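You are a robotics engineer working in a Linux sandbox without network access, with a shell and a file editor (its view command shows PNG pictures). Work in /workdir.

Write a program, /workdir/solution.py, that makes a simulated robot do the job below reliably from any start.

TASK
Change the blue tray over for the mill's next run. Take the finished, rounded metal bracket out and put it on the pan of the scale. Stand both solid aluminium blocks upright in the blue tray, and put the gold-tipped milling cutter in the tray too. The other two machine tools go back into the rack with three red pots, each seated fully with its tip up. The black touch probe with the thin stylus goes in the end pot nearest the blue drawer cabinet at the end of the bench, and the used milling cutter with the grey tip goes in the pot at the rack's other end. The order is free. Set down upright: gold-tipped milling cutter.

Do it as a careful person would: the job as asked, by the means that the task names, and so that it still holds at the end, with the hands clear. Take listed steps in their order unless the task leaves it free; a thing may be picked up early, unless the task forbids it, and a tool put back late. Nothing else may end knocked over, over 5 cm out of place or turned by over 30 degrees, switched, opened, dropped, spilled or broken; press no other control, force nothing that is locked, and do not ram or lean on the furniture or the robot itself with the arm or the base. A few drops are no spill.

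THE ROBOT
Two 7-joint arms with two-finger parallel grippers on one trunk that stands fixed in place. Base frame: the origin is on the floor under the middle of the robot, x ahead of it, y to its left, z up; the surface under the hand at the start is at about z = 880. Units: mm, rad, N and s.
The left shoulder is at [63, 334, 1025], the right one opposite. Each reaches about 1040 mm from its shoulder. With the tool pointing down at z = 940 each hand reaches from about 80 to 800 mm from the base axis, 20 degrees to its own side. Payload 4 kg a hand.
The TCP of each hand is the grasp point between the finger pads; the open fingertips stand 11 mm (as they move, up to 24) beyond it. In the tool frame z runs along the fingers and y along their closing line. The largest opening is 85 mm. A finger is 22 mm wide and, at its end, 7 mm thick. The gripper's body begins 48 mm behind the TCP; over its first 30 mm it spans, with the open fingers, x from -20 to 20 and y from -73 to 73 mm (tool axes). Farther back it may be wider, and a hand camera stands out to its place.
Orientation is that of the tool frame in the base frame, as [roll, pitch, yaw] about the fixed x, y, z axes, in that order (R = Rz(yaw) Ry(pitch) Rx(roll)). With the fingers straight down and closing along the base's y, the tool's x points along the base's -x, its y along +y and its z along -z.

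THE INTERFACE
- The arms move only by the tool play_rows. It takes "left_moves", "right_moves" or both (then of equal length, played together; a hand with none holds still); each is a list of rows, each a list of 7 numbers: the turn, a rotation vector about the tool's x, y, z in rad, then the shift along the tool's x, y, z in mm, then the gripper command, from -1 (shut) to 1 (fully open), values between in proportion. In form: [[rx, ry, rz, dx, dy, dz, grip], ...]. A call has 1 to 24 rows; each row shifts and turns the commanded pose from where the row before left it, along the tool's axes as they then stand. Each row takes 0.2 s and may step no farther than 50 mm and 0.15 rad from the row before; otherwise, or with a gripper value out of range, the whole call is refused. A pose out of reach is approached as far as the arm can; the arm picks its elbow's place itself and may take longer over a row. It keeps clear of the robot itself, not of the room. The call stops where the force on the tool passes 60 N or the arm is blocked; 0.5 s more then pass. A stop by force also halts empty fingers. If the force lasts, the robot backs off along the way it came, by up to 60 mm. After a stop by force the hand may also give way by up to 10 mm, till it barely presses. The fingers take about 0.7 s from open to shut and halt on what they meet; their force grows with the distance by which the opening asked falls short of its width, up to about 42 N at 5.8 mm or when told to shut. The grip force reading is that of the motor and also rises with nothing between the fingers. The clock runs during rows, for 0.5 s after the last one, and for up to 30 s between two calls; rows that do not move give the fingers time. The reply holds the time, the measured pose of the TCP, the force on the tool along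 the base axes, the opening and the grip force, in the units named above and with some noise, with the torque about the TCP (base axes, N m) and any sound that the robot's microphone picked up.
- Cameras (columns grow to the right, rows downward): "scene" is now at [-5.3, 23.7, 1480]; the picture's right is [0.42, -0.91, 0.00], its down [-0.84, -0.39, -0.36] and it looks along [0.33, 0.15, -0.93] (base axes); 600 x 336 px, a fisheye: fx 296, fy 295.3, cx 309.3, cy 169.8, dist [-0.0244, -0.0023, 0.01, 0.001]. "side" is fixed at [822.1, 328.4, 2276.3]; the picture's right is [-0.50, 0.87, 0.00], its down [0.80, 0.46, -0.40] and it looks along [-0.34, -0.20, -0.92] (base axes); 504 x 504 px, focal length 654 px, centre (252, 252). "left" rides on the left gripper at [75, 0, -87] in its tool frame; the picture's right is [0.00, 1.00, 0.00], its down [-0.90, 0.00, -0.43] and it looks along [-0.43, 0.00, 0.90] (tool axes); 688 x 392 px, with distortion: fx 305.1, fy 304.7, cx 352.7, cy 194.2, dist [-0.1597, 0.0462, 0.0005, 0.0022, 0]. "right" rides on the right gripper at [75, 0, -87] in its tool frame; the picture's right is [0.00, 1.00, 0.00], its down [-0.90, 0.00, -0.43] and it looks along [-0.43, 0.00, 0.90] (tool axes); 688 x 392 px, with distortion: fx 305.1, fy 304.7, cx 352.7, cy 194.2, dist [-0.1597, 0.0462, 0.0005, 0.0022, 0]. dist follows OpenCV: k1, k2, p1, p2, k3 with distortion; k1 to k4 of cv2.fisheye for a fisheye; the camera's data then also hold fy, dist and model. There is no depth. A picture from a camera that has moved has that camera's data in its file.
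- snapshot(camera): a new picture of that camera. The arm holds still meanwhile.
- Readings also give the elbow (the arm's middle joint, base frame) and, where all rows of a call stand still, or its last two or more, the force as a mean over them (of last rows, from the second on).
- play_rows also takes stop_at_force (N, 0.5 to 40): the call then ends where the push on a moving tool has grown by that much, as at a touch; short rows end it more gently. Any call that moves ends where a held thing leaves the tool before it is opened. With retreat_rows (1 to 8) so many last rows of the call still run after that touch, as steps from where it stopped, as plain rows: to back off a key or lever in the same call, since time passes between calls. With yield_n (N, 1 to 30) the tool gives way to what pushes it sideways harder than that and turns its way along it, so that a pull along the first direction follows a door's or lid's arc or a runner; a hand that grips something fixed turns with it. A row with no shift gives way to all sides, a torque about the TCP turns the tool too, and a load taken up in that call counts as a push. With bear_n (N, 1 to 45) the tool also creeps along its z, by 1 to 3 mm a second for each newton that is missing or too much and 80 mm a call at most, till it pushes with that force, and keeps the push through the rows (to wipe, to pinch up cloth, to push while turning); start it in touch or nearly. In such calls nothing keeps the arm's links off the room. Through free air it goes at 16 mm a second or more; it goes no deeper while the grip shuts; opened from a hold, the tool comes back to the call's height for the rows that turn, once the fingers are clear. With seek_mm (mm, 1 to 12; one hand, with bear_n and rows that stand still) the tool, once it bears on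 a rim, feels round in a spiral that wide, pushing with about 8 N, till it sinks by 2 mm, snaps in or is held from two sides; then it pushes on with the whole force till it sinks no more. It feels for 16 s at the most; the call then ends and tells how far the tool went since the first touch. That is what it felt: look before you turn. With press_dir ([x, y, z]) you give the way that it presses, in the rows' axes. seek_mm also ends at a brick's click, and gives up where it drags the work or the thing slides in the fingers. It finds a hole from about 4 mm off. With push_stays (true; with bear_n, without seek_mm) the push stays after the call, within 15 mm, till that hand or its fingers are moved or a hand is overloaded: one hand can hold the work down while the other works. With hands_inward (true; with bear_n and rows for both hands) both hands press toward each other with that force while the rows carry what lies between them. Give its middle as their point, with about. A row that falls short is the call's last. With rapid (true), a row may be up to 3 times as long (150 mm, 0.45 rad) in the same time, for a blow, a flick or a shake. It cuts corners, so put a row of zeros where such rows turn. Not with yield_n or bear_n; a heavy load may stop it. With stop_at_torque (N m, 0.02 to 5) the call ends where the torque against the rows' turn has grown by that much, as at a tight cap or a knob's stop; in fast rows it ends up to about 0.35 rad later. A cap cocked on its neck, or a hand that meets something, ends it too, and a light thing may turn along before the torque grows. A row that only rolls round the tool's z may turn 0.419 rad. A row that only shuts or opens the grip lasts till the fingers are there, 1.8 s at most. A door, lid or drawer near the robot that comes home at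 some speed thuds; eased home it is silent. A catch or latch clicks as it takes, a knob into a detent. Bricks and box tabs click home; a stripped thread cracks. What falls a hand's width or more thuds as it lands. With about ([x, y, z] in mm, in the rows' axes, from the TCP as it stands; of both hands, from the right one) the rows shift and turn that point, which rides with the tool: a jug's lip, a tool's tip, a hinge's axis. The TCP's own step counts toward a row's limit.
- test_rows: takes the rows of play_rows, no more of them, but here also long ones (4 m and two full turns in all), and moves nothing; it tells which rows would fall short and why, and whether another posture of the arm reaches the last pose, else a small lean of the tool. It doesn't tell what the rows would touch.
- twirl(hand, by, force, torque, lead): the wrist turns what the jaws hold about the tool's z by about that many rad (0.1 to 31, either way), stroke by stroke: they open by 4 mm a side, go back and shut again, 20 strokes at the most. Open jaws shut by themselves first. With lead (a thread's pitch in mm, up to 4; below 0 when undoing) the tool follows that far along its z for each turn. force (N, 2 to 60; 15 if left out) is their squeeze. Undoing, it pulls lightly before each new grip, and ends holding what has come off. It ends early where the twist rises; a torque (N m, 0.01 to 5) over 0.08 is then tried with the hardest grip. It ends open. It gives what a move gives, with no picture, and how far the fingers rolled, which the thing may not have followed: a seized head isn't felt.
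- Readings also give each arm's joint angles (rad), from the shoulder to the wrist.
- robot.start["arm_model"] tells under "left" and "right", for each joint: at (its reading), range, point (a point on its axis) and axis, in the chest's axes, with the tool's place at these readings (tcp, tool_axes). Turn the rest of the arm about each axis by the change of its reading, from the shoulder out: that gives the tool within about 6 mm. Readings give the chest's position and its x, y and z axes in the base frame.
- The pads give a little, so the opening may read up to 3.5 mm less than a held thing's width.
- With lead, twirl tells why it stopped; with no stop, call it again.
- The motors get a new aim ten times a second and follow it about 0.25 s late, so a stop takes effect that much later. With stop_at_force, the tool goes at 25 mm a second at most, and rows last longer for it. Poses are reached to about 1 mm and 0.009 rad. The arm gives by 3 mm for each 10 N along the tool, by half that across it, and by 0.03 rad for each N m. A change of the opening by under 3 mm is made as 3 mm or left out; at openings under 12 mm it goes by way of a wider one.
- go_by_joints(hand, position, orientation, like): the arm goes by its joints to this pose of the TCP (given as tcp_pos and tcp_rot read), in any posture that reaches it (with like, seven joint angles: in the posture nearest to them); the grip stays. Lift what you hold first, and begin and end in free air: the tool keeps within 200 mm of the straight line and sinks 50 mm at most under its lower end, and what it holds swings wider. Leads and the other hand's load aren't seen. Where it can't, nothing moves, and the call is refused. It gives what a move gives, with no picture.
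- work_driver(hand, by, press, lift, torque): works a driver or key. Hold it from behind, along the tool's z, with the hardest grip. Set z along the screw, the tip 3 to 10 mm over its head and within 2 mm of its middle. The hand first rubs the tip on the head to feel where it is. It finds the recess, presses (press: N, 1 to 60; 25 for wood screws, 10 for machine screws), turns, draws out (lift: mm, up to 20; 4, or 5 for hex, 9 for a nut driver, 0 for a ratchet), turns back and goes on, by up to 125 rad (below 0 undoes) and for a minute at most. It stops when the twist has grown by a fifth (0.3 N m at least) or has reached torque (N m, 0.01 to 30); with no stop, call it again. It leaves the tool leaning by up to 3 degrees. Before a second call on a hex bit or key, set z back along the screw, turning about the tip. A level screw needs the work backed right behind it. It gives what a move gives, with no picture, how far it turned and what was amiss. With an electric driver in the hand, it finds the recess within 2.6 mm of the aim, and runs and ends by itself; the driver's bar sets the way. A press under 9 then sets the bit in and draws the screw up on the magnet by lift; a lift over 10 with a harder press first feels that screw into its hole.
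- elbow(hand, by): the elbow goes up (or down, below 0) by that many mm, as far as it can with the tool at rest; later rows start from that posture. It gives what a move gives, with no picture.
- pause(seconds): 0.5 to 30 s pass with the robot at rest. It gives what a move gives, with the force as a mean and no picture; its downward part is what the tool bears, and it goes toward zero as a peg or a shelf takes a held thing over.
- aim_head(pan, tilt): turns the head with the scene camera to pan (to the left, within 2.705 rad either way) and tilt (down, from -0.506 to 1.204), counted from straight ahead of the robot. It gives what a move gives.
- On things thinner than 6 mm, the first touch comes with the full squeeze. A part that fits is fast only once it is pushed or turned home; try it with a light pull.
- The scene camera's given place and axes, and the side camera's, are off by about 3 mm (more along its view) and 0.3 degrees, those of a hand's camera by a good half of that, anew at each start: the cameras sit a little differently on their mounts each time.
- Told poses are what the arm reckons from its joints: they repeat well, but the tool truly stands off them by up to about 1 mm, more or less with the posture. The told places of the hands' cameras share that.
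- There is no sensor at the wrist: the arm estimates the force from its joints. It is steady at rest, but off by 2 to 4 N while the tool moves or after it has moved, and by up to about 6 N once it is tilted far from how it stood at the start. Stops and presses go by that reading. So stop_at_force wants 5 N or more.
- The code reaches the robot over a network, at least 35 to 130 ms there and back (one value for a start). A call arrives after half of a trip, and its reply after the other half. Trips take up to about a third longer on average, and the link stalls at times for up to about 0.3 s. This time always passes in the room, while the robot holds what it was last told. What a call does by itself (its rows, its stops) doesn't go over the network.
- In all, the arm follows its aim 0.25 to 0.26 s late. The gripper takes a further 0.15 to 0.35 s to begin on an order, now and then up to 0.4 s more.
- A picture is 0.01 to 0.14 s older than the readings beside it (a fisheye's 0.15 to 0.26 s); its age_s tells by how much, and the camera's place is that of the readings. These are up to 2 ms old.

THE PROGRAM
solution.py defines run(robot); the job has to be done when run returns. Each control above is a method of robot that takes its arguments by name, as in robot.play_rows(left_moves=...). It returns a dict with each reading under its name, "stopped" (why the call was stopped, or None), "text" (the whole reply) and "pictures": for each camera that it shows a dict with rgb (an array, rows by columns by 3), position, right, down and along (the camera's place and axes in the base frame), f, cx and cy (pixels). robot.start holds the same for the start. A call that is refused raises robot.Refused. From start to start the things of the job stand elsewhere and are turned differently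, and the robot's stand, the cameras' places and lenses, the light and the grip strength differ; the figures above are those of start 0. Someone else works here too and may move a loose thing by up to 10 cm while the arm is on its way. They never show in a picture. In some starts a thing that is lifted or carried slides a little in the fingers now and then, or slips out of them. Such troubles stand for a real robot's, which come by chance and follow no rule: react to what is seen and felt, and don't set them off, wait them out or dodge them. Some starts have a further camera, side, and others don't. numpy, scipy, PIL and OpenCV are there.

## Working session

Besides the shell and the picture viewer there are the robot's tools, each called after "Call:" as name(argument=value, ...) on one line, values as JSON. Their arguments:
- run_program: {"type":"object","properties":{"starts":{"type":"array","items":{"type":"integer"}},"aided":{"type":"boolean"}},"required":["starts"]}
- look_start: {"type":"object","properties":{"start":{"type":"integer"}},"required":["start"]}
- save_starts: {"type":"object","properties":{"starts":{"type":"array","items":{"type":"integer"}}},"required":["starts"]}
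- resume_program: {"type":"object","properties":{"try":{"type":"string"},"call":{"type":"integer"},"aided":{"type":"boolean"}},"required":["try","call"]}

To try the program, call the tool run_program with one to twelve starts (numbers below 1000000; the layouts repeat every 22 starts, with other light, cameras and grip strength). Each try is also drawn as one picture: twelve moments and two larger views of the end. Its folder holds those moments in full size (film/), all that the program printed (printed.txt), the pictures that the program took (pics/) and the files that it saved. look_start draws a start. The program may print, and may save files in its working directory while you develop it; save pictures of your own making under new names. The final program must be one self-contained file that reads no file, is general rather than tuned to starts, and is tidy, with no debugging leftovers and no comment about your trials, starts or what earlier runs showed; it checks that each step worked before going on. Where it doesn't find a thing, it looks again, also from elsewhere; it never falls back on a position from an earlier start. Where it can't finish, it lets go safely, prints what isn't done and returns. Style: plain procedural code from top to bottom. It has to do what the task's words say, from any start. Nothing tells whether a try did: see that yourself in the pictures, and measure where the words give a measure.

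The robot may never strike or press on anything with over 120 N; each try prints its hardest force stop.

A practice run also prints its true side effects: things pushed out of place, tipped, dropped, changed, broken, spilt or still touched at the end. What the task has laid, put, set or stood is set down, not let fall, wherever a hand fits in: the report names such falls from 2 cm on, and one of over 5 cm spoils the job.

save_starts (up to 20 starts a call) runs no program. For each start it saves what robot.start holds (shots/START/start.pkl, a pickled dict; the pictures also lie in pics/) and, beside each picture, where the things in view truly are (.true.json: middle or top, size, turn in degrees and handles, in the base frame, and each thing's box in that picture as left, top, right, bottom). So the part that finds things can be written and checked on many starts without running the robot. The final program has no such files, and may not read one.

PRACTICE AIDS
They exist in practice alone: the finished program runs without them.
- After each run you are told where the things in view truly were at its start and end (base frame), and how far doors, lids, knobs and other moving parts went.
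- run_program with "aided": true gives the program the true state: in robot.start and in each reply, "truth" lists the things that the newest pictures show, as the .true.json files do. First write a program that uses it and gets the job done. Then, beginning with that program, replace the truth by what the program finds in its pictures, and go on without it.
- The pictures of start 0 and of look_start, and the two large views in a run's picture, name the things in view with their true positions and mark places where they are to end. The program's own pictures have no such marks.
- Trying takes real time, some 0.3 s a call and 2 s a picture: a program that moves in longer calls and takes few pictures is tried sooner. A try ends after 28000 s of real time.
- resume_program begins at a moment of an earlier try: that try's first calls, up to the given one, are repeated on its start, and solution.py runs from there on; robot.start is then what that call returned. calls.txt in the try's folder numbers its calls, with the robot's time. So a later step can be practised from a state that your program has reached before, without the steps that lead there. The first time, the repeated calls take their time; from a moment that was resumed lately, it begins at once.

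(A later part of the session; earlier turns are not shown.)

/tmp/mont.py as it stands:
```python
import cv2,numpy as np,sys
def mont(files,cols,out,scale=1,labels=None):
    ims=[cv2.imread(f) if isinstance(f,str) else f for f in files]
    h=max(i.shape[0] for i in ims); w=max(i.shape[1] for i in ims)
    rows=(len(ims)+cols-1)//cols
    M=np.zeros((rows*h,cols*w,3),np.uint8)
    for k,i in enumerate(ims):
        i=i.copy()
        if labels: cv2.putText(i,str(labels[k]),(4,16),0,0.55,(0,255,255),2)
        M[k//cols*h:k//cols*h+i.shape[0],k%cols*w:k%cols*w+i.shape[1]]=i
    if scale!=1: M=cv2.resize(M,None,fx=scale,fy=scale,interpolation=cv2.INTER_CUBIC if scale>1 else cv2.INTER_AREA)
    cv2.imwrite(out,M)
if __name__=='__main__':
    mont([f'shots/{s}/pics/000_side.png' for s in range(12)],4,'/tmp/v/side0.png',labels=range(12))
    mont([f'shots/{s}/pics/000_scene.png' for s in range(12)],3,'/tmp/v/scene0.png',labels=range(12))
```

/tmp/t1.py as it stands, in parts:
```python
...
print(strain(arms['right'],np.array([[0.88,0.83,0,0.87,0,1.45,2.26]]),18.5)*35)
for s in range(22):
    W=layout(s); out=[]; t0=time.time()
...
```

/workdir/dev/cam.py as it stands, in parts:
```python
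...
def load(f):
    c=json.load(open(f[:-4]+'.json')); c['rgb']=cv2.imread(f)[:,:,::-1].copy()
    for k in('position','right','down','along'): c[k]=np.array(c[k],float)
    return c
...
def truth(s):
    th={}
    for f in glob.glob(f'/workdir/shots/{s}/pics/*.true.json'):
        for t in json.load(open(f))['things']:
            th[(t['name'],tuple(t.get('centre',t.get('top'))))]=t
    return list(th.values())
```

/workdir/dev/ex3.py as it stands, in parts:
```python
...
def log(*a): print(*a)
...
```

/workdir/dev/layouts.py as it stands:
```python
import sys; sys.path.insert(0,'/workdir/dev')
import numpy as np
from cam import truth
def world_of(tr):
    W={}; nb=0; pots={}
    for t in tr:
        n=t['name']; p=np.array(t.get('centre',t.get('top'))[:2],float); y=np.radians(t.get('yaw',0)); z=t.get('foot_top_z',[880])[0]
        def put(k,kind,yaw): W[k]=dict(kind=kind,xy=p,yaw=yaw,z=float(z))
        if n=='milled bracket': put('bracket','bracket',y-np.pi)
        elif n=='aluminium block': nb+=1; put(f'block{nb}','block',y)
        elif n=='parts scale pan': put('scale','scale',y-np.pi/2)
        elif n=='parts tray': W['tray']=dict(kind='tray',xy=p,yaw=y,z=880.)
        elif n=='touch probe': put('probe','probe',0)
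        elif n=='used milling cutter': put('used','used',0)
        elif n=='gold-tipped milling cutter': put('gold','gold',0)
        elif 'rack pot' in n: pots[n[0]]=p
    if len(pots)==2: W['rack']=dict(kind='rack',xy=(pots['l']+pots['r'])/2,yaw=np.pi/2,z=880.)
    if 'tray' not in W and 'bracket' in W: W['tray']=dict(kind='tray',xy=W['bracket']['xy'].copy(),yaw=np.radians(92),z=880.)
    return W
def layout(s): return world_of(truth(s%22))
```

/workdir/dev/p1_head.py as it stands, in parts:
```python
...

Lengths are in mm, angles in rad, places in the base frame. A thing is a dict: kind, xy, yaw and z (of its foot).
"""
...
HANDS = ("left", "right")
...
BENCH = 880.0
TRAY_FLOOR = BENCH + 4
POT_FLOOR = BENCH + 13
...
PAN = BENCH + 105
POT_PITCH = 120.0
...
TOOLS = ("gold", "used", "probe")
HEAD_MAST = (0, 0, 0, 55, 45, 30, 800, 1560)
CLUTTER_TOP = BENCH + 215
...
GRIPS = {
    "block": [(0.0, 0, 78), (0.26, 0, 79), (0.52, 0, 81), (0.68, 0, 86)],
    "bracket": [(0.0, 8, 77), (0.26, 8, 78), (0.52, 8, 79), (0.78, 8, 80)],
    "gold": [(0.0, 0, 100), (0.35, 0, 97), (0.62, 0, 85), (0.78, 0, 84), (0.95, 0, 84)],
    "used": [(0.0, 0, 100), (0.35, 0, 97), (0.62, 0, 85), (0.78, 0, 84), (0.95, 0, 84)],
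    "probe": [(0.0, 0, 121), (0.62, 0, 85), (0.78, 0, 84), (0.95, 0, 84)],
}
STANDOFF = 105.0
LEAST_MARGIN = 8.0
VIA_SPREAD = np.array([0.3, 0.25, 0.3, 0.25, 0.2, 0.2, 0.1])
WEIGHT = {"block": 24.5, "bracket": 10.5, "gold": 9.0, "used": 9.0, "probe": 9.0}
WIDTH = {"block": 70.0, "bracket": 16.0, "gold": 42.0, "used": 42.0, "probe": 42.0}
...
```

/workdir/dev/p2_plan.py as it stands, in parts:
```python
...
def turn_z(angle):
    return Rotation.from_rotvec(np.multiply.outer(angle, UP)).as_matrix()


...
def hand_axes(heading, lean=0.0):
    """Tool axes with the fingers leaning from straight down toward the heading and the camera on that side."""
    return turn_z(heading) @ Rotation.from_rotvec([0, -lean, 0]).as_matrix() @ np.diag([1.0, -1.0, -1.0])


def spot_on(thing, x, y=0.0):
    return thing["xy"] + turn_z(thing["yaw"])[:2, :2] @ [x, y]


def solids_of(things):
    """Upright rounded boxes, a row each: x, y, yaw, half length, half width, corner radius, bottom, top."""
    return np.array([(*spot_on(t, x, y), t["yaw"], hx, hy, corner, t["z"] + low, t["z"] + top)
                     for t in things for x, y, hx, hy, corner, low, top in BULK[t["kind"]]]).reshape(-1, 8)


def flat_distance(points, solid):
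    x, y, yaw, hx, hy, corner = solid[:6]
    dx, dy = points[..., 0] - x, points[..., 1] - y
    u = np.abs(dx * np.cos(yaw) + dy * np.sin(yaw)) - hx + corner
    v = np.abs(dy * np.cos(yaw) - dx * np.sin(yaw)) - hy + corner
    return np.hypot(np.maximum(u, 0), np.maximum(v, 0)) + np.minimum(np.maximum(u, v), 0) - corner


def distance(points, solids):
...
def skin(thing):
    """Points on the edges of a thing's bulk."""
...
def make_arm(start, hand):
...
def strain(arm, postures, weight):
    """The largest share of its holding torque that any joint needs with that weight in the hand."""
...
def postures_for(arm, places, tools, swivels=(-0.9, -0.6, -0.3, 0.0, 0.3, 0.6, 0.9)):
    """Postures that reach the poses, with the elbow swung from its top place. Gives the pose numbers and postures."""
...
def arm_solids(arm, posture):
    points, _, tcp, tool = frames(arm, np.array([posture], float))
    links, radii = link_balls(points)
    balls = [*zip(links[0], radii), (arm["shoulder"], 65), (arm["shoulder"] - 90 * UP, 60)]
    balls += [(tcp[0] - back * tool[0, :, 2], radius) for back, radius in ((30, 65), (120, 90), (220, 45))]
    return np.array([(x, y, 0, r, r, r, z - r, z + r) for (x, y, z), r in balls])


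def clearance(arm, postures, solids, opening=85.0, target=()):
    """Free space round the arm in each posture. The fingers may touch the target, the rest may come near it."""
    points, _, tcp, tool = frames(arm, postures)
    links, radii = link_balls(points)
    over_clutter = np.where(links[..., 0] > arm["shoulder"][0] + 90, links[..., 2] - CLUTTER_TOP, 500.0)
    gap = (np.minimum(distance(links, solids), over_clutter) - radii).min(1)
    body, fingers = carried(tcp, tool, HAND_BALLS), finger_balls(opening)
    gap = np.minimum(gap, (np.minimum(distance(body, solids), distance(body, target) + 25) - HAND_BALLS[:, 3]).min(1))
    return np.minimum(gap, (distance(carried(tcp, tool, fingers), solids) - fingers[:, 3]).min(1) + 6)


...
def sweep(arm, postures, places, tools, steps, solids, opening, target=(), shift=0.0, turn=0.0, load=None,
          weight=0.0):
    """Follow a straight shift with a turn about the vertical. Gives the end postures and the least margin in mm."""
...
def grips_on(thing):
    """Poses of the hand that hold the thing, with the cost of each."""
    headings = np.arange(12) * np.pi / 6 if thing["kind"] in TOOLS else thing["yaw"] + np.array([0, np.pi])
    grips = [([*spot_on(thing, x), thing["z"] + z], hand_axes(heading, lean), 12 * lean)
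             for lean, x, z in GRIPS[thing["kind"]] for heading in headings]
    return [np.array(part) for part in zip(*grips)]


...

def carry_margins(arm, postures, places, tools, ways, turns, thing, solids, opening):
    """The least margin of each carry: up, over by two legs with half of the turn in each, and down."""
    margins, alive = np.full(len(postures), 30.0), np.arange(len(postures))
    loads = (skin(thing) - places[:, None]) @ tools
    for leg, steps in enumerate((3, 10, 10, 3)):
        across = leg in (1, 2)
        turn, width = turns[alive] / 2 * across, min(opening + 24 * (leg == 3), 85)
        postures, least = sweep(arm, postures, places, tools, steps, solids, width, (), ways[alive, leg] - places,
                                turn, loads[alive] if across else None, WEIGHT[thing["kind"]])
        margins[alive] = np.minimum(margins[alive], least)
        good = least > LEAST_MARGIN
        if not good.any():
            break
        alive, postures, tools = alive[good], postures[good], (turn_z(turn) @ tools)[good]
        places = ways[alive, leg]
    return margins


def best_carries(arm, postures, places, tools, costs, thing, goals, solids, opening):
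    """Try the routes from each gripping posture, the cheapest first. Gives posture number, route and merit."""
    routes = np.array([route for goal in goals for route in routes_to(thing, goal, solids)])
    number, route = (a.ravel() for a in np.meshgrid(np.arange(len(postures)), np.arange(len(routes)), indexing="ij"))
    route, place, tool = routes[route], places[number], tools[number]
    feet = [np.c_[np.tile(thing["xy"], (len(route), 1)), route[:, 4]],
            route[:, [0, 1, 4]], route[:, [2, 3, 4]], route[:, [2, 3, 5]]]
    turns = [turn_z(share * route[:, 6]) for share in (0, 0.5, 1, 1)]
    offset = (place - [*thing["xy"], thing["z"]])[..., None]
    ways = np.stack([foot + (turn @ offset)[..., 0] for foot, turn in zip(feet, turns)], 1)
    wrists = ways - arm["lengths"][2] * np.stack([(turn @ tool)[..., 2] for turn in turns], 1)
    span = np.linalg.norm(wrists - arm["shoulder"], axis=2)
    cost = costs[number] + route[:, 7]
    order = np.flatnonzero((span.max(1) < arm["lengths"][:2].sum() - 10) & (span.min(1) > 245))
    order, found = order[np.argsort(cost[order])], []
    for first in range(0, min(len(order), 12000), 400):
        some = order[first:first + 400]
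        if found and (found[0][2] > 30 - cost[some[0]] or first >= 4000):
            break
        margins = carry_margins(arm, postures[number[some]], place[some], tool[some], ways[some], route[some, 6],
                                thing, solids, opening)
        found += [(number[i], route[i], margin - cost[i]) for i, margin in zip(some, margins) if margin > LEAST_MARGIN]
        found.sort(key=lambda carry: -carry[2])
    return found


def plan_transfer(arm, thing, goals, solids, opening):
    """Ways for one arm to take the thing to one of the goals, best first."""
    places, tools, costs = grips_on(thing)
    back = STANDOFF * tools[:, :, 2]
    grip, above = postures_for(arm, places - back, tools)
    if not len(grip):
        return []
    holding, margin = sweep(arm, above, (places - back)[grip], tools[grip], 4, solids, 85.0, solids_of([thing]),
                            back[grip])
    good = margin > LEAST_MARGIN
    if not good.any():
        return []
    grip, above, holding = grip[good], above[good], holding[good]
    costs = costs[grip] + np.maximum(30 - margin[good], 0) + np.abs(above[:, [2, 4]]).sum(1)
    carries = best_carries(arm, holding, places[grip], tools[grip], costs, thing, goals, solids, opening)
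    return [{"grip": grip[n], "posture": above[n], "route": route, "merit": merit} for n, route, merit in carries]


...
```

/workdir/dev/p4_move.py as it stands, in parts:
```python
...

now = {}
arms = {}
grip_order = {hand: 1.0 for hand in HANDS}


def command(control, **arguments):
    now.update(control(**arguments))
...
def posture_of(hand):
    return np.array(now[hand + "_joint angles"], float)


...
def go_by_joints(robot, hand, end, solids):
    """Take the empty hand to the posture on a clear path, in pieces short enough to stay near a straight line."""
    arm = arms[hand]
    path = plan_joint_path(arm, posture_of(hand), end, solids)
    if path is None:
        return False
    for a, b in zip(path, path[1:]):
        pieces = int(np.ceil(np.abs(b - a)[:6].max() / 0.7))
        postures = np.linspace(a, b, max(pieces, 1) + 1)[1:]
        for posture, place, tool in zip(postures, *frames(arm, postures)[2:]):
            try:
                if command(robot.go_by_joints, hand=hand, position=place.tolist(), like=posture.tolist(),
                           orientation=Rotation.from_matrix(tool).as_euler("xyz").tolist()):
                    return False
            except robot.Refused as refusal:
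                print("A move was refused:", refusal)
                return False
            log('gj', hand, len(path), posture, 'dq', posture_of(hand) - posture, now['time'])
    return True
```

View /tmp/v/lay.png

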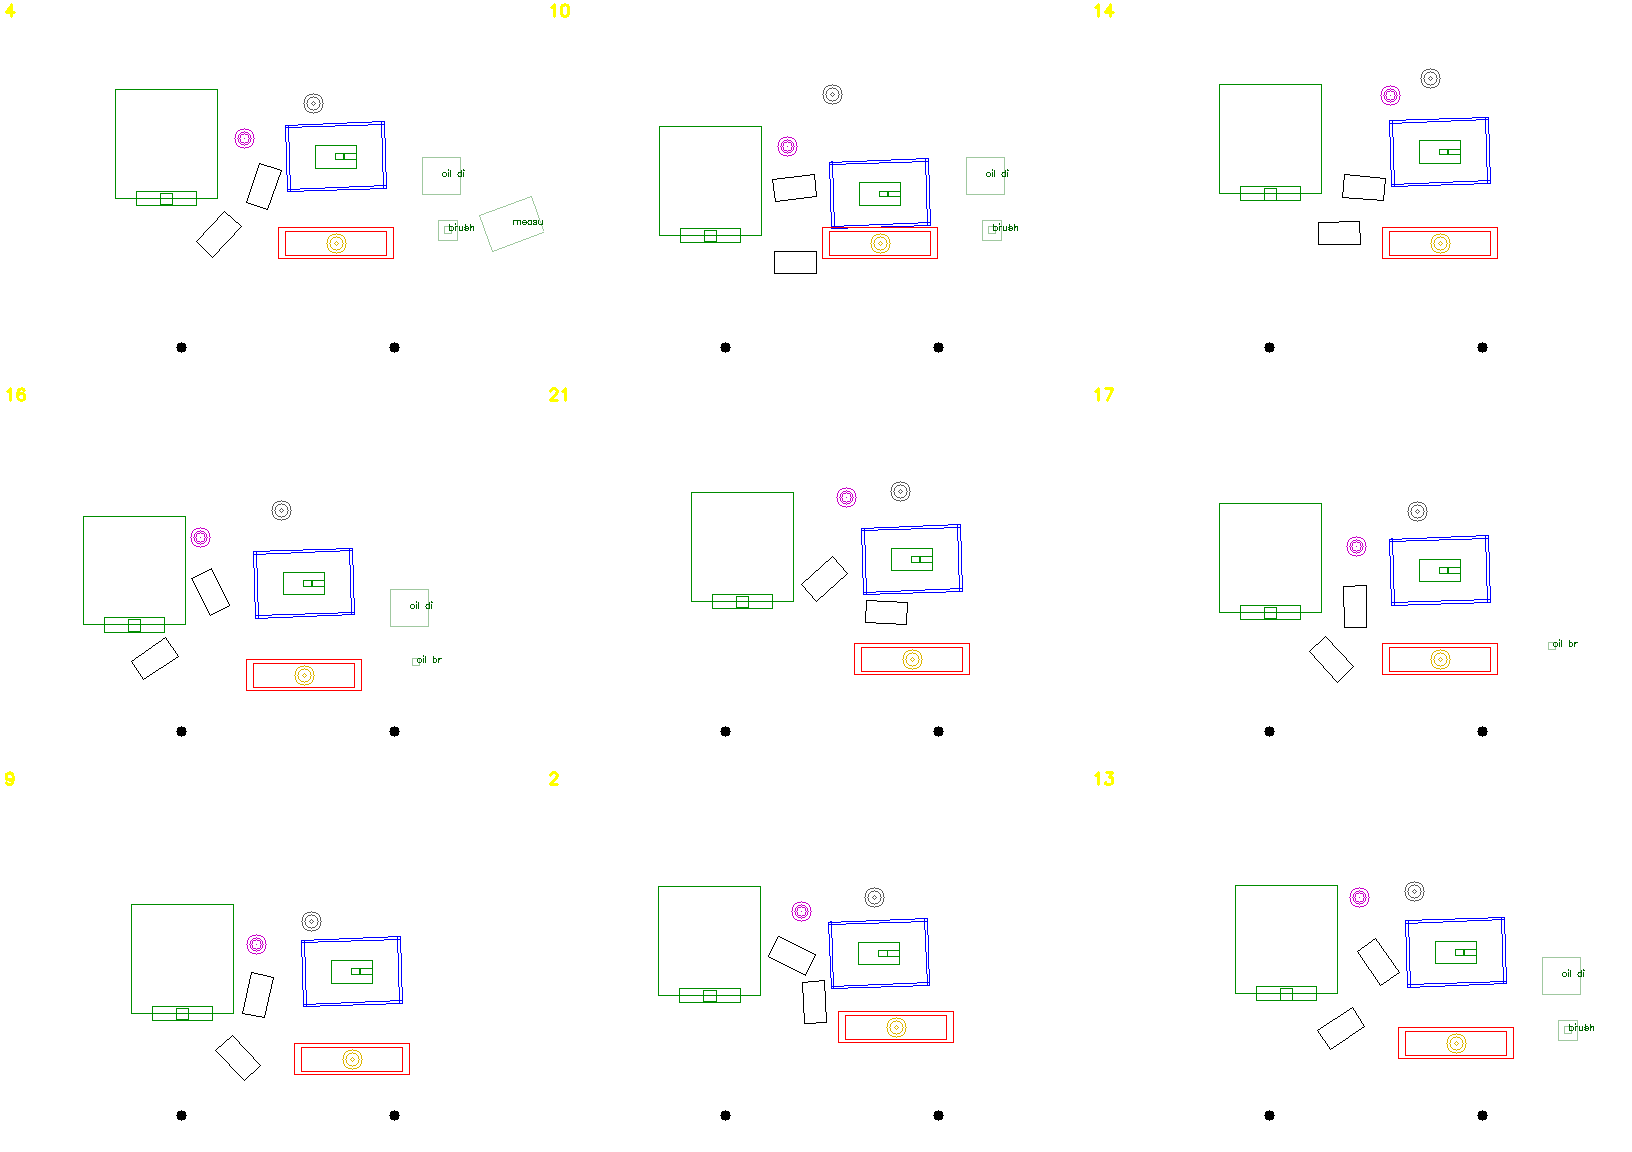

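```bash
cd /workdir; cat > /tmp/t2.py <<'E'
import sys,time,pickle; sys.path.insert(0,'/workdir/dev')
exec(open('/workdir/dev/p1_head.py').read()+open('/workdir/dev/p2_plan.py').read())
from layouts import layout
np.set_printoptions(precision=2,suppress=True,linewidth=200)
st=pickle.load(open('/workdir/shots/0/start.pkl','rb'))
arms={h:make_arm(st,h) for h in HANDS}
print(arms['left']['lengths'],arms['left']['range'].T)
for s,n in [(4,'bracket'),(14,'bracket'),(21,'bracket'),(4,'used'),(10,'used'),(14,'used'),(21,'used'),(14,'probe'),(21,'probe'),(10,'block1'),(10,'block2'),(16,'block1'),(16,'block2')]:
    W=layout(s); t=W[n]; print('==',s,n,t['xy'])
    sol=np.vstack([solids_of([t for k,t in W.items() if k!=n]),HEAD_MAST])
    P,T,C=grips_on(t)
    for h in HANDS:
        a=arms[h]; g,q=postures_for(a,P,T,np.linspace(-1.2,1.2,9))
        if not len(g): print('  ',h,'unreachable'); continue
        cl=clearance(a,q,sol,85.,solids_of([t])); S=strain(a,q,WEIGHT[t['kind']])
        ok=cl>8
        if not ok.any(): print('  ',h,'no clearance',cl.max()); continue
        out=[]
        for l in np.unique(C[g[ok]]):
            m=ok&(C[g]==l); i=np.flatnonzero(m)[np.argmin(S[m])]; out.append(f'l{l/12:.2f}:n{m.sum()} s{S[i]:.2f} q4 {q[i,3]:.2f}')
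        print('  ',h,' | '.join(out))
E
python3 /tmp/t2.py
```

```text
[420.75 314.4  309.5 ] [[-3.05 -2.2  -3.05  0.03 -3.05 -2.04 -3.05]
 [ 3.05  2.2   3.05  2.53  3.05  2.04  3.05]]
== 4 bracket [ 660. -150.]
   left no clearance -29.847554137283396
   right no clearance -3.500432013019008
== 14 bracket [ 675. -200.]
   left no clearance -49.64890610802627
   right no clearance -6.7636555848635
== 21 bracket [ 601. -250.]
   left no clearance -28.73571206520296
   right l0.00:n8 s0.74 q4 1.27 | l0.26:n6 s0.71 q4 1.31 | l0.52:n1 s0.75 q4 1.32
== 4 used [826. -80.]
   left no clearance -19.811975585394293
   right no clearance -6.8769836507308355
== 10 used [855.  -1.]
   left no clearance -18.278607567970994
   right no clearance -18.101184641264126
== 14 used [ 906. -171.]
   left unreachable
   right no clearance -19.148662071984972
== 21 used [ 813. -213.]
   left no clearance -44.28054883688742
   right no clearance 4.812697443051775
== 14 probe [853. -45.]
   left no clearance -22.90867466983991
   right no clearance -13.591025618726462
== 21 probe [794. -44.]
   left no clearance 1.5649289669320297
   right l0.78:n1 s0.88 q4 1.18
== 10 block1 [329. 115.]
   left l0.00:n16 s0.37 q4 1.98 | l0.26:n17 s0.38 q4 2.12 | l0.52:n21 s0.40 q4 2.19 | l0.68:n5 s0.66 q4 1.59
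   right l0.00:n10 s0.89 q4 1.38 | l0.26:n12 s0.69 q4 1.65 | l0.52:n12 s0.64 q4 1.89 | l0.68:n6 s0.62 q4 1.97
== 10 block2 [563. 116.]
   left l0.00:n14 s0.89 q4 1.28 | l0.26:n11 s0.87 q4 1.45 | l0.52:n1 s0.90 q4 1.53
   right l0.26:n1 s1.19 q4 0.83 | l0.52:n1 s1.16 q4 1.06 | l0.68:n1 s1.15 q4 1.17
== 16 block1 [291. 416.]
   left l0.00:n32 s0.34 q4 2.18 | l0.26:n15 s0.33 q4 2.21 | l0.52:n24 s0.43 q4 2.28 | l0.68:n23 s0.57 q4 2.28
   right l0.68:n7 s1.33 q4 0.62
== 16 block2 [499. 242.]
   left l0.00:n18 s0.64 q4 1.66 | l0.26:n17 s0.50 q4 1.87 | l0.52:n9 s0.47 q4 2.05 | l0.68:n8 s0.45 q4 2.16
   right l0.26:n10 s1.21 q4 0.74 | l0.52:n6 s1.11 q4 1.16 | l0.68:n5 s1.11 q4 1.35
```

```bash
cd /workdir; python3 - <<'E'
p='dev/p2_plan.py'; s=open(p).read()
s=s.replace('''    over_clutter = np.where(links[..., 0] > arm["shoulder"][0] + 90, links[..., 2] - CLUTTER_TOP, 500.0)
    gap = (np.minimum(distance(links, solids), over_clutter) - radii).min(1)
''','''    gap = (np.minimum(distance(links, solids), links[..., 2] - BENCH - 60) - radii).min(1)
''')
s=s.replace('''def flat_distance(points, solid):''','''def clutter_beside(things):
    """Two solids that stand for whatever is on the bench to the left and right of the job's things."""
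    sideways = np.concatenate([skin(thing)[:, 1] for thing in things])
    return np.array([(760, y, 0, 600, 500, 0, BENCH, CLUTTER_TOP) for y in (sideways.max() + 520, sideways.min() - 600)])


def flat_distance(points, solid):''')
open(p,'w').write(s)
for p in('/tmp/t1.py','/tmp/t2.py'):
    s=open(p).read()
    s=s.replace("HEAD_MAST","HEAD_MAST,clutter_beside(W.values())")
    open(p,'w').write(s)
E
python3 /tmp/t2.py; sed -i 's/for s in range(22):/for s in [int(a) for a in sys.argv[1:]] or range(22):/' /tmp/t1.py; (python3 /tmp/t1.py 4 10 14 16 > /tmp/o1 & python3 /tmp/t1.py 21 17 9 13 > /tmp/o2; wait; cat /tmp/o1 /tmp/o2 | grep br)
```

```text
[420.75 314.4  309.5 ] [[-3.05 -2.2  -3.05  0.03 -3.05 -2.04 -3.05]
 [ 3.05  2.2   3.05  2.53  3.05  2.04  3.05]]
== 4 bracket [ 660. -150.]
   left l0.52:n17 s1.00 q4 0.48 | l0.78:n12 s0.96 q4 0.79
   right l0.00:n26 s0.86 q4 0.88 | l0.26:n28 s0.81 q4 1.00 | l0.52:n26 s0.79 q4 1.09 | l0.78:n8 s0.81 q4 1.15
== 14 bracket [ 675. -200.]
   left l0.78:n17 s1.01 q4 0.55
   right l0.00:n30 s0.86 q4 0.86 | l0.26:n30 s0.82 q4 0.95 | l0.52:n30 s0.79 q4 1.01 | l0.78:n21 s0.78 q4 1.05
== 21 bracket [ 601. -250.]
   left l0.52:n4 s1.04 q4 0.39 | l0.78:n11 s0.98 q4 0.84
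   right l0.00:n32 s0.70 q4 1.28 | l0.26:n32 s0.66 q4 1.32 | l0.52:n26 s0.65 q4 1.34 | l0.78:n22 s0.64 q4 1.36
== 4 used [826. -80.]
   left l0.62:n17 s1.04 q4 0.50 | l0.78:n42 s0.99 q4 0.88 | l0.95:n38 s0.94 q4 1.13
   right l0.62:n41 s0.91 q4 0.95 | l0.78:n57 s0.86 q4 1.20 | l0.95:n55 s0.81 q4 1.35
== 10 used [855.  -1.]
   left l0.62:n9 s1.04 q4 0.56 | l0.78:n26 s0.98 q4 0.79 | l0.95:n25 s0.93 q4 1.03
   right l0.62:n19 s1.03 q4 0.56 | l0.78:n42 s0.98 q4 0.79 | l0.95:n40 s0.92 q4 1.03
== 14 used [ 906. -171.]
   left unreachable
   right l0.62:n25 s1.03 q4 0.55 | l0.78:n28 s0.97 q4 0.90 | l0.95:n44 s0.91 q4 1.14
== 21 used [ 813. -213.]
   left l0.95:n19 s1.05 q4 0.75
   right l0.35:n26 s0.95 q4 0.65 | l0.62:n60 s0.83 q4 1.20 | l0.78:n62 s0.78 q4 1.41 | l0.95:n68 s0.74 q4 1.59
== 14 probe [853. -45.]
   left l0.62:n3 s1.06 q4 0.38 | l0.78:n28 s1.01 q4 0.82 | l0.95:n34 s0.96 q4 1.08
   right l0.62:n29 s1.00 q4 0.63 | l0.78:n41 s0.94 q4 0.94 | l0.95:n61 s0.88 q4 1.23
== 21 probe [794. -44.]
   left l0.62:n21 s0.96 q4 0.87 | l0.78:n22 s0.90 q4 1.14 | l0.95:n21 s0.86 q4 1.17
   right l0.62:n57 s0.89 q4 1.00 | l0.78:n61 s0.82 q4 1.30 | l0.95:n60 s0.78 q4 1.48
== 10 block1 [329. 115.]
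   left l0.00:n18 s0.37 q4 1.98 | l0.26:n17 s0.38 q4 2.12 | l0.52:n22 s0.40 q4 2.19 | l0.68:n5 s0.66 q4 1.59
   right l0.00:n18 s0.82 q4 1.39 | l0.26:n14 s0.69 q4 1.65 | l0.52:n14 s0.63 q4 1.84 | l0.68:n10 s0.62 q4 1.97
== 10 block2 [563. 116.]
   left l0.00:n18 s0.89 q4 1.29 | l0.26:n19 s0.87 q4 1.45 | l0.52:n17 s0.88 q4 1.58 | l0.68:n12 s0.90 q4 1.65
   right l0.00:n34 s1.22 q4 0.51 | l0.26:n17 s1.11 q4 0.87 | l0.52:n14 s1.03 q4 1.05 | l0.68:n14 s0.97 q4 1.16
== 16 block1 [291. 416.]
   left l0.00:n32 s0.34 q4 2.18 | l0.26:n17 s0.33 q4 2.21 | l0.52:n24 s0.43 q4 2.28 | l0.68:n23 s0.57 q4 2.28
   right l0.68:n17 s1.24 q4 0.65
== 16 block2 [499. 242.]
   left l0.00:n18 s0.64 q4 1.66 | l0.26:n19 s0.50 q4 1.87 | l0.52:n12 s0.47 q4 2.05 | l0.68:n9 s0.45 q4 2.16
   right l0.26:n16 s1.21 q4 0.74 | l0.52:n7 s1.11 q4 1.16 | l0.68:n6 s1.11 q4 1.35
4 br NONE | bl l l0.68 m-22 | bl NONE | us r l0.78 m15 | pr l l0.62 m18 | go r l0.0 m26 10s
10 br l l0.52 m15 | bl r l0.0 m12 | bl NONE | us r l0.95 m2 | pr l l0.62 m18 | go r l0.0 m28 11s
14 br NONE | bl r l0.68 m8 | bl r l0.68 m4 | us r l0.95 m-2 | pr r l0.78 m-2 | go r l0.0 m26 11s
16 br l l0.0 m27 | bl l l0.26 m4 | bl NONE | us l l0.62 m17 | pr l l0.62 m-5 | go l l0.0 m28 9s
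21 br r l0.78 m13 | bl r l0.68 m0 | bl r l0.26 m-0 | us r l0.62 m18 | pr r l0.62 m12 | go r l0.0 m28 14s
17 br r l0.78 m9 | bl r l0.0 m14 | bl r l0.0 m14 | us r l0.62 m18 | pr r l0.62 m18 | go r l0.0 m28 13s
9 br l l0.52 m13 | bl r l0.0 m14 | bl r l0.26 m-8 | us r l0.35 m22 | pr r l0.62 m18 | go r l0.0 m28 11s
13 br r l0.78 m14 | bl r l0.0 m13 | bl r l0.68 m11 | us r l0.62 m17 | pr r l0.62 m8 | go r l0.0 m28 14s
```

```bash
cd /workdir; python3 - <<'E'
import json,glob,collections,sys
sys.path.insert(0,'dev')
from cam import truth
from layouts import layout
import numpy as np
R=collections.defaultdict(list)
for s in range(22):
    W=layout(s)
    for t in truth(s):
        p=np.array(t.get('centre',t.get('top')))
        R[t['name']].append([*(p[:2]-W['rack']['xy']),*(p[:2]-W['tray']['xy']),p[2],*t.get('size',[0,0])[:2]])
for k,v in R.items():
    v=np.array(v); print(k,len(v),'rack',v[:,:2].min(0),v[:,:2].max(0),'tray',v[:,2:4].min(0),v[:,2:4].max(0),v[0,4:])
import pickle
for s in range(0,22,2):
    st=pickle.load(open(f'shots/{s}/start.pkl','rb')); print(s,st['left_tcp_pos'],st['right_tcp_pos'],st['head pan, tilt'],layout(s)['scale']['xy'])
E
grep -n "" runs/006_start1/printed.txt | sed -n '1,400p' | grep -A14 "== used" | cut -c1-220
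```

```text
milled bracket 22 rack [154.   0.] [332. 102.] tray [-1.  0.] [0. 0.] [932. 128.  69.]
parts scale pan 22 rack [164. 530.] [342. 632.] tray [  9. 530.] [ 10. 530.] [985. 296. 220.]
aluminium block 44 rack [-61.  79.] [263. 473.] tray [-332.   79.] [ 33. 466.] [930. 130.  70.]
parts tray 42 rack [155.   0.] [332. 102.] tray [0. 0.] [0. 0.] [884. 292. 192.]
used milling cutter 22 rack [402.  29.] [523. 183.] tray [157. -16.] [310. 149.] [951.  63.  63.]
right tool rack pot 22 rack [  0. 120.] [  0. 120.] tray [-332.   18.] [-155.  120.] [892.  49.  49.]
touch probe 22 rack [294. 155.] [504. 374.] tray [ 56. 155.] [212. 325.] [958.  63.  63.]
left tool rack pot 22 rack [   0. -120.] [   0. -120.] tray [-332. -222.] [-155. -120.] [892.  49.  49.]
gold-tipped milling cutter 22 rack [0. 0.] [0. 0.] tray [-332. -102.] [-155.    0.] [964.  63.  63.]
parts scale 19 rack [184. 530.] [362. 631.] tray [ 29. 530.] [ 30. 530.] [1090.  320.  360.]
oil brush 17 rack [  40. -350.] [  40. -350.] tray [-292. -452.] [-115. -350.] [979.  22.  22.]
brush pot 12 rack [  40. -350.] [  40. -350.] tray [-292. -451.] [-115. -350.] [935.  60.  60.]
oil dish 12 rack [ 210. -330.] [ 210. -330.] tray [-122. -431.] [  55. -330.] [898. 120. 117.]
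measuring jug 3 rack [  60. -550.] [  60. -550.] tray [-272. -651.] [-170. -550.] [952. 173. 120.]
lid 1 rack [  70. -760.] [  70. -760.] tray [-200. -760.] [-200. -760.] [1063.   38.   38.]
coolant concentrate bottle 1 rack [  70. -760.] [  70. -760.] tray [-200. -760.] [-200. -760.] [974.  72.  72.]
parts scale tare button 2 rack [403. 643.] [404. 677.] tray [173. 590.] [174. 590.] [944.   0.   0.]
0 [354.5, 127.3, 1168.5] [374.0, -267.7, 1208.8] [0.436, 1.201] [480. 384.]
2 [367.2, 81.6, 1168.4] [334.8, -171.5, 1238.6] [0.091, 1.063] [580. 382.]
4 [350.1, 137.0, 1167.8] [308.7, -576.5, 1168.2] [-0.148, 0.489] [670. 380.]
6 [413.4, 201.6, 1167.9] [353.7, -128.1, 1168.0] [0.113, 0.719] [480. 417.]
8 [350.2, 138.5, 1167.7] [410.4, -206.9, 1167.7] [0.019, 0.789] [480. 389.]
10 [353.8, 127.6, 1167.8] [405.3, -217.0, 1167.6] [-0.063, 0.688] [554. 380.]
12 [346.8, 145.3, 1167.7] [359.3, -110.9, 1195.0] [-0.01, 1.112] [517. 430.]
14 [363.5, 99.9, 1168.0] [327.0, -185.6, 1221.7] [-0.251, 0.794] [685. 330.]
16 [346.9, 301.6, 1197.2] [458.0, -45.2, 1168.0] [0.559, 0.684] [537. 480.]
18 [398.0, 230.1, 1168.4] [359.2, -111.3, 1168.2] [0.08, 0.679] [532. 430.]
20 [377.6, 263.7, 1167.9] [365.1, -92.6, 1168.1] [0.429, 1.059] [480. 483.]
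104:== used left {'grip': np.int64(12), 'posture': array([ 0.74,  0.52, -0.  ,  1.42,  0.7 ,  0.76, -1.15]), 'route': array([472.  , -19.5 , 240.  , -30.  , 966.  , 893.  ,  -1.57,   4.51]), 'merit': np.float64(16.152752
105:gj left 2 [ 0.75  0.61 -0.03  1.08  0.36  1.23  0.07] dq [ 0.    0.    0.01 -0.01 -0.01  0.    0.01] 226.8
106:gj left 2 [ 0.74  0.52 -0.    1.42  0.7   0.76 -1.15] dq [ 0.01  0.    0.02 -0.   -0.02 -0.01  0.02] 231.1
107:   truth [([704.0, -9.0, 951.0], 100.0, 0, [880.0, 1022.0])]
108:   down 236.3 [704.5  -9.4 964.3] F [-0.2, -1.9, -1.1] T [0.17, -0.08, 0.11] w 85.2 0.0 None []
109:   down2 237.1 [703.2  -9.4 965.9] F [0.7, -1.5, -1.8] T [0.16, 0.0, -0.07] w 85.2 0.0 None []
110:   shut 239.8 [703.3  -8.5 965.7] F [0.6, -0.4, -1.1] T [0.05, 0.05, -0.07] w 42.8 37.0 None []
111:   truth [([704.0, -9.0, 951.0], 100.0, 0, [880.0, 1022.0])]
112:   lift 242.1 [ 702.7   -8.7 1051.5] F [1.4, -1.3, -10.9] T [0.2, 0.08, -0.16] w 42.8 36.5 None []
113:   truth [([704.0, -9.0, 1037.0], 100.0, 0, [965.0, 1108.0])]
114:   carry 244.8 [ 472.   -18.7 1050.6] F [0.1, -0.3, -8.8] T [0.05, 0.26, -0.08] w 42.8 36.6 None []
115:   carry 247.5 [ 241.1  -29.1 1051.4] F [-1.7, 1.7, -7.0] T [0.3, -0.04, 0.19] w 42.8 36.5 None []
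116:   truth [([241.0, -30.0, 1037.0], 10.0, 1, [966.0, 1109.0])]
117:   near 249.0 [ 239.7  -30.  1024.1] F [-2.9, 0.4, -7.5] T [0.14, -0.32, 0.49] w 42.8 35.9 None []
118:   truth [([240.0, -31.0, 1010.0], 10.0, 1, [939.0, 1081.0])]
```

```bash
cd /workdir; python3 - <<'E'
p='dev/p2_plan.py'; s=open(p).read()
s=s.replace('''def spot_on(thing, x, y=0.0):''','''def make_thing(kind, x, y, z, yaw=0.0, tilt=0.0, roll=0.0):
    return {"kind": kind, "xy": np.array([x, y]), "z": z, "yaw": yaw, "pose": np.array([x, y, z, yaw, tilt, roll])}


def axes_of(poses):
    return Rotation.from_euler("ZYX", poses[..., 3:]).as_matrix()


def spot_on(thing, x, y=0.0):''')
s=s.replace('''    """The least margin of each carry: up, over by two legs with half of the turn in each, and down."""''','''    """The least margin of each carry: up, over by two legs with half of the turn in each, down, and away."""''')
s=s.replace('''    for leg, steps in enumerate((3, 10, 10, 3)):
        across = leg in (1, 2)
        turn, width = turns[alive] / 2 * across, min(opening + 24 * (leg == 3), 85)
        postures, least = sweep(arm, postures, places, tools, steps, solids, width, (), ways[alive, leg] - places,
                                turn, loads[alive] if across else None, WEIGHT[thing["kind"]])''','''    for leg, steps in enumerate((3, 10, 10, 3, 3)):
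        across = leg in (1, 2)
        turn, width = turns[alive] / 2 * across, min(WIDTH[thing["kind"]] + RELEASE * (leg > 2), 85)
        postures, least = sweep(arm, postures, places, tools, steps, solids, width, (), ways[alive, leg] - places,
                                turn, loads[alive] if across else None, WEIGHT[thing["kind"]] * (leg < 4))''')
s=s.replace("def carry_margins(arm, postures, places, tools, ways, turns, thing, solids, opening):","def carry_margins(arm, postures, places, tools, ways, turns, thing, solids):")
s=s.replace("def best_carries(arm, postures, places, tools, costs, thing, goals, solids, opening):","def best_carries(arm, postures, places, tools, costs, thing, goals, solids):")
s=s.replace('''    cost = costs[number] + route[:, 7]
''','''    ways = np.concatenate([ways, ways[:, 3:] - STANDOFF * (turns[3] @ tool)[:, None, :, 2]], 1)
    cost = costs[number] + route[:, 7]
''')
s=s.replace('''route[some, 6],
                                thing, solids, opening)''','''route[some, 6],
                                thing, solids)''')
s=s.replace("def plan_transfer(arm, thing, goals, solids, opening):","def plan_transfer(arm, thing, goals, solids):")
s=s.replace("costs, thing, goals, solids, opening)\n    return [","costs, thing, goals, solids)\n    return [")
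open(p,'w').write(s)
p='dev/p1_head.py'; s=open(p).read()
s=s.replace("STANDOFF = 105.0\n","STANDOFF = 105.0\nRELEASE = 22.0\n")
s=s.replace("A thing is a dict: kind, xy, yaw and z (of its foot).","A thing is a dict: its kind and the pose of its foot\n(x, y, z, yaw, tilt, roll), with xy, z and yaw also by name.")
s+='''
# Where each kind belongs: the thing that takes it, the height of its foot, and spots on that thing with their cost.
HOMES = {
    "bracket": ("scale", PAN, [(0, 0, 0), (0, -55, 2), (22, -55, 3), (-22, -55, 3)]),
    "block": ("tray", TRAY_FLOOR, [(u, v, abs(v) / 4) for u in (-92, 92) for v in (0, -14, 14)]),
    "gold": ("tray", TRAY_FLOOR, [(0, 0, 0), (0, -40, 2), (0, 40, 2)]),
    "probe": ("rack", POT_FLOOR, [(-POT_PITCH, 0, 0)]),
    "used": ("rack", POT_FLOOR, [(POT_PITCH, 0, 0)]),
}
BLOCKS = ("first block", "second block")
ORDER = ("bracket", *BLOCKS, "used", "probe", "gold")
'''
open(p,'w').write(s)
E
cat > dev/p2b_choose.py <<'E'


# ---------------------------------------------------------------- choosing what to move, and where

def obstacles(hand, without=None):
    other = HANDS[hand == "left"]
    things = [thing for name, thing in world.items() if name != without]
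    return np.vstack([solids_of(things), HEAD_MAST, clutter_beside(world.values()),
                      arm_solids(arms[other], posture_of(other))])


def local_to(host, points):
    return (points[..., :2] - host["xy"]) @ turn_z(host["yaw"])[:2, :2]


def is_home(name):
    if name not in world or abs(world[name]["pose"][4]) > 0.2:
        return False
    thing = world[name]
    host, z, spots = HOMES[thing["kind"]]
    if host not in world or abs(thing["z"] - z) > 7:
        return False
    if host == "rack":
        return np.linalg.norm(local_to(world[host], thing["xy"]) - spots[0][:2]) < 12
    return bool((np.abs(local_to(world[host], skin(thing))) < (PAN_HALF if host == "scale" else TRAY_HALF)).all())


def has_room(name, goal):
    """Whether the thing would keep clear of the other loose things at the goal."""
    there = make_thing(world[name]["kind"], *goal["xy"], goal["z"], goal["yaw"])
    others = [world[other] for other in ORDER if other in world and other != name]
    return all(min(distance(skin(there), solids_of([other])).min(),
                   distance(skin(other), solids_of([there])).min()) > 8 for other in others)


def home_goals(name):
    kind = world[name]["kind"]
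    host, z, spots = HOMES[kind]
    goals = [{"xy": spot_on(world[host], u, v), "z": z, "yaw": world[host]["yaw"] + np.pi / 2, "cost": cost,
              "period": np.pi if kind == "block" else np.pi / 6} for u, v, cost in spots]
    if kind == "block" and not any(is_home(block) for block in BLOCKS):
        for goal in goals:
            goal["cost"] += 10 * (goal["xy"][1] > world[host]["xy"][1])
    return [goal for goal in goals if has_room(name, goal)]


def bench_goals(name):
    """Spots on the open bench between rack, tray and scale, those that both arms reach best first."""
    kind, rack = world[name]["kind"], world["rack"]["xy"]
    spots = np.mgrid[rack[0] + 10:world["tray"]["xy"][0] + 60:40, rack[1] - 100:world["scale"]["xy"][1]:40]
    spots = spots.reshape(2, -1).T
    solids = solids_of([thing for other, thing in world.items() if other != name])
    room = np.min([flat_distance(spots, solid) for solid in solids], 0) - (32 if kind in TOOLS else 74)
    room[(np.abs(local_to(world["tray"], spots)) < TRAY_HALF).all(1)] = 0
    costs = np.linalg.norm(spots - [400, 0], axis=1) / 25 + np.maximum(45 - room, 0) / 4
    return [{"xy": spots[i], "z": BENCH, "yaw": 0.0, "period": np.pi / 6, "cost": costs[i]}
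            for i in np.argsort(costs) if room[i] > 12]


def best_transfer(name, thing, goals):
    """The best way for either arm to take the thing to one of the goals, or None."""
    plans = [dict(plan, name=name, hand=hand, goals=goals) for hand in HANDS if goals
             for plan in plan_transfer(arms[hand], thing, goals, obstacles(hand, name))[:1]]
    return max(plans, key=lambda plan: plan["merit"], default=None)


def best_relay(name):
    """A transfer to a spot on the bench from which the thing can be taken home, or None."""
    thing, homes, tried, relays = world[name], home_goals(name), [], []
    for goal in bench_goals(name):
        if len(tried) == 6 or len(relays) >= 2:
            break
        if any(np.linalg.norm(goal["xy"] - xy) < 70 for xy in tried):
            continue
        tried.append(goal["xy"])
        for yaw in [0.0] if thing["kind"] in TOOLS else np.arange(4) * np.pi / 4:
            onward = best_transfer(name, make_thing(thing["kind"], *goal["xy"], BENCH, yaw), homes)
            stop = dict(goal, yaw=yaw, period=goal["period"] if thing["kind"] in TOOLS else np.pi, cost=0)
            first = onward and best_transfer(name, thing, [stop])
            if first:
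                relays.append(dict(first, merit=min(first["merit"], onward["merit"]) - 12))
    return max(relays, key=lambda plan: plan["merit"], default=None)


def choose_transfer(names):
    """The first of the things that can go home with room to spare, or else the best of the other ways."""
    plans = []
    for way in (lambda name: best_transfer(name, world[name], home_goals(name)), best_relay):
        for name in names:
            plan = way(name) if home_goals(name) else None
            plans += [plan] if plan else []
            if plan and plan["merit"] > FAIR_MERIT:
                return plan
    return max(plans, key=lambda plan: plan["merit"], default=None)
E
cat >> dev/p1_head.py <<'E'
PAN_HALF = np.array([110.0, 148.0])
TRAY_HALF = np.array([150.0, 100.0])
FAIR_MERIT = -4.0

now = {}
arms = {}
world = {}
grip_order = {hand: 1.0 for hand in HANDS}
E
python3 - <<'E'
p='/workdir/dev/p4_move.py'; s=open(p).read()
s=s.replace('''now = {}
arms = {}
grip_order = {hand: 1.0 for hand in HANDS}


''','')
s=s.replace("            log('gj', hand, len(path), posture, 'dq', posture_of(hand) - posture, now['time'])\n","")
open(p,'w').write(s)
E
cat > /tmp/t3.py <<'E'
import sys,time,pickle; sys.path.insert(0,'/workdir/dev')
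exec(''.join(open(f'/workdir/dev/{f}.py').read() for f in('p1_head','p2_plan','p2b_choose','p4_move')))
from layouts import layout
np.set_printoptions(precision=2,suppress=True,linewidth=200)
st=pickle.load(open('/workdir/shots/0/start.pkl','rb'))
for h,s in zip(HANDS,(1,-1)):
    arms[h]=make_arm(st,h); now[h+'_joint angles']=postures_for(arms[h],np.array([[110,s*600,1230.]]),hand_axes(s*1.4)[None],(0,))[1][0]
if sys.argv[1]=='t': ORDER=("bracket","used","probe",*BLOCKS,"gold")
for s in [int(a) for a in sys.argv[2:]]:
    world.clear(); out=[]; t0=time.time()
    for k,t in layout(s).items(): world[{'block1':BLOCKS[0],'block2':BLOCKS[1]}.get(k,k)]=make_thing(t['kind'],*t['xy'],t['z'],t['yaw'])
    for it in range(12):
        todo=[n for n in ORDER if not is_home(n)]
        if not todo: break
        ready=[n for n in todo if n!='gold' or not set(todo)&{'bracket',*BLOCKS}]
        p=choose_transfer(ready)
        if not p: out.append(f'NONE {todo}'); break
        n=p['name']; t=world[n]; r=p['route']; nh=12 if n in TOOLS else 2
        out.append(f"{n[:2]}{'*' if r[5]==BENCH else ''} {p['hand'][0]} l{GRIPS[t['kind']][p['grip']//nh][0]} m{p['merit']:.0f}")
        world[n]=make_thing(t['kind'],*r[2:4],r[5],t['yaw']+r[6])
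    print(s,' | '.join(out),f'{time.time()-t0:.0f}s',flush=True)
E
export OMP_NUM_THREADS=1; (python3 /tmp/t3.py b 4 10 14 16 9 21 2 > /tmp/o1 2>&1 & python3 /tmp/t3.py t 4 10 14 16 9 21 2 > /tmp/o2 2>&1; wait; cat /tmp/o1 /tmp/o2)
```

```text
4 us r l0.78 m15 | pr l l0.62 m3 | br l l0.78 m-10 | fi* l l0.0 m-3 | fi r l0.68 m9 | se* l l0.26 m-2 | se r l0.68 m10 | go r l0.0 m26 23s
10 br l l0.52 m15 | fi r l0.0 m11 | se l l0.26 m8 | us r l0.95 m2 | pr l l0.62 m12 | go r l0.0 m28 11s
14 us r l0.95 m-3 | br* r l0.52 m-3 | br l l0.52 m12 | fi r l0.68 m8 | se r l0.68 m4 | go r l0.0 m26 | pr r l0.78 m-5 48s
16 br l l0.0 m27 | se l l0.68 m-0 | us l l0.62 m17 | fi* l l0.26 m-6 | fi r l0.68 m6 | go l l0.0 m28 | pr l l0.62 m-6 30s
9 br l l0.52 m13 | fi r l0.0 m14 | us r l0.35 m23 | pr r l0.62 m17 | se* l l0.0 m-2 | se r l0.0 m16 | go r l0.0 m28 25s
21 br r l0.78 m9 | fi r l0.68 m0 | se r l0.26 m-0 | us r l0.62 m18 | pr r l0.62 m9 | go r l0.0 m28 13s
2 br l l0.52 m13 | fi r l0.0 m15 | se l l0.68 m10 | us r l0.35 m20 | pr l l0.62 m14 | go r l0.0 m27 12s
4 us r l0.78 m15 | pr l l0.62 m3 | br l l0.78 m-10 | fi* l l0.0 m-3 | fi r l0.68 m9 | se* l l0.26 m-2 | se r l0.68 m10 | go r l0.0 m26 22s
10 br l l0.52 m15 | us r l0.95 m-1 | pr l l0.62 m9 | fi r l0.0 m11 | se l l0.26 m8 | go r l0.0 m28 10s
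14 us r l0.95 m-3 | br* r l0.52 m-3 | br l l0.52 m12 | fi r l0.68 m8 | se r l0.68 m4 | go r l0.0 m26 | pr r l0.78 m-5 54s
16 br l l0.0 m27 | us l l0.62 m18 | se l l0.68 m-0 | fi* l l0.26 m-6 | fi r l0.68 m6 | go l l0.0 m28 | pr l l0.62 m-6 32s
9 br l l0.52 m13 | us r l0.35 m23 | pr r l0.62 m17 | fi r l0.0 m14 | se* l l0.0 m-2 | se r l0.0 m16 | go r l0.0 m28 23s
21 br r l0.78 m9 | us r l0.62 m18 | pr r l0.62 m9 | fi r l0.68 m0 | se r l0.26 m-0 | go r l0.0 m28 13s
2 br l l0.52 m13 | us r l0.35 m23 | pr r l0.62 m14 | fi r l0.0 m15 | se l l0.68 m10 | go r l0.0 m27 11s
```

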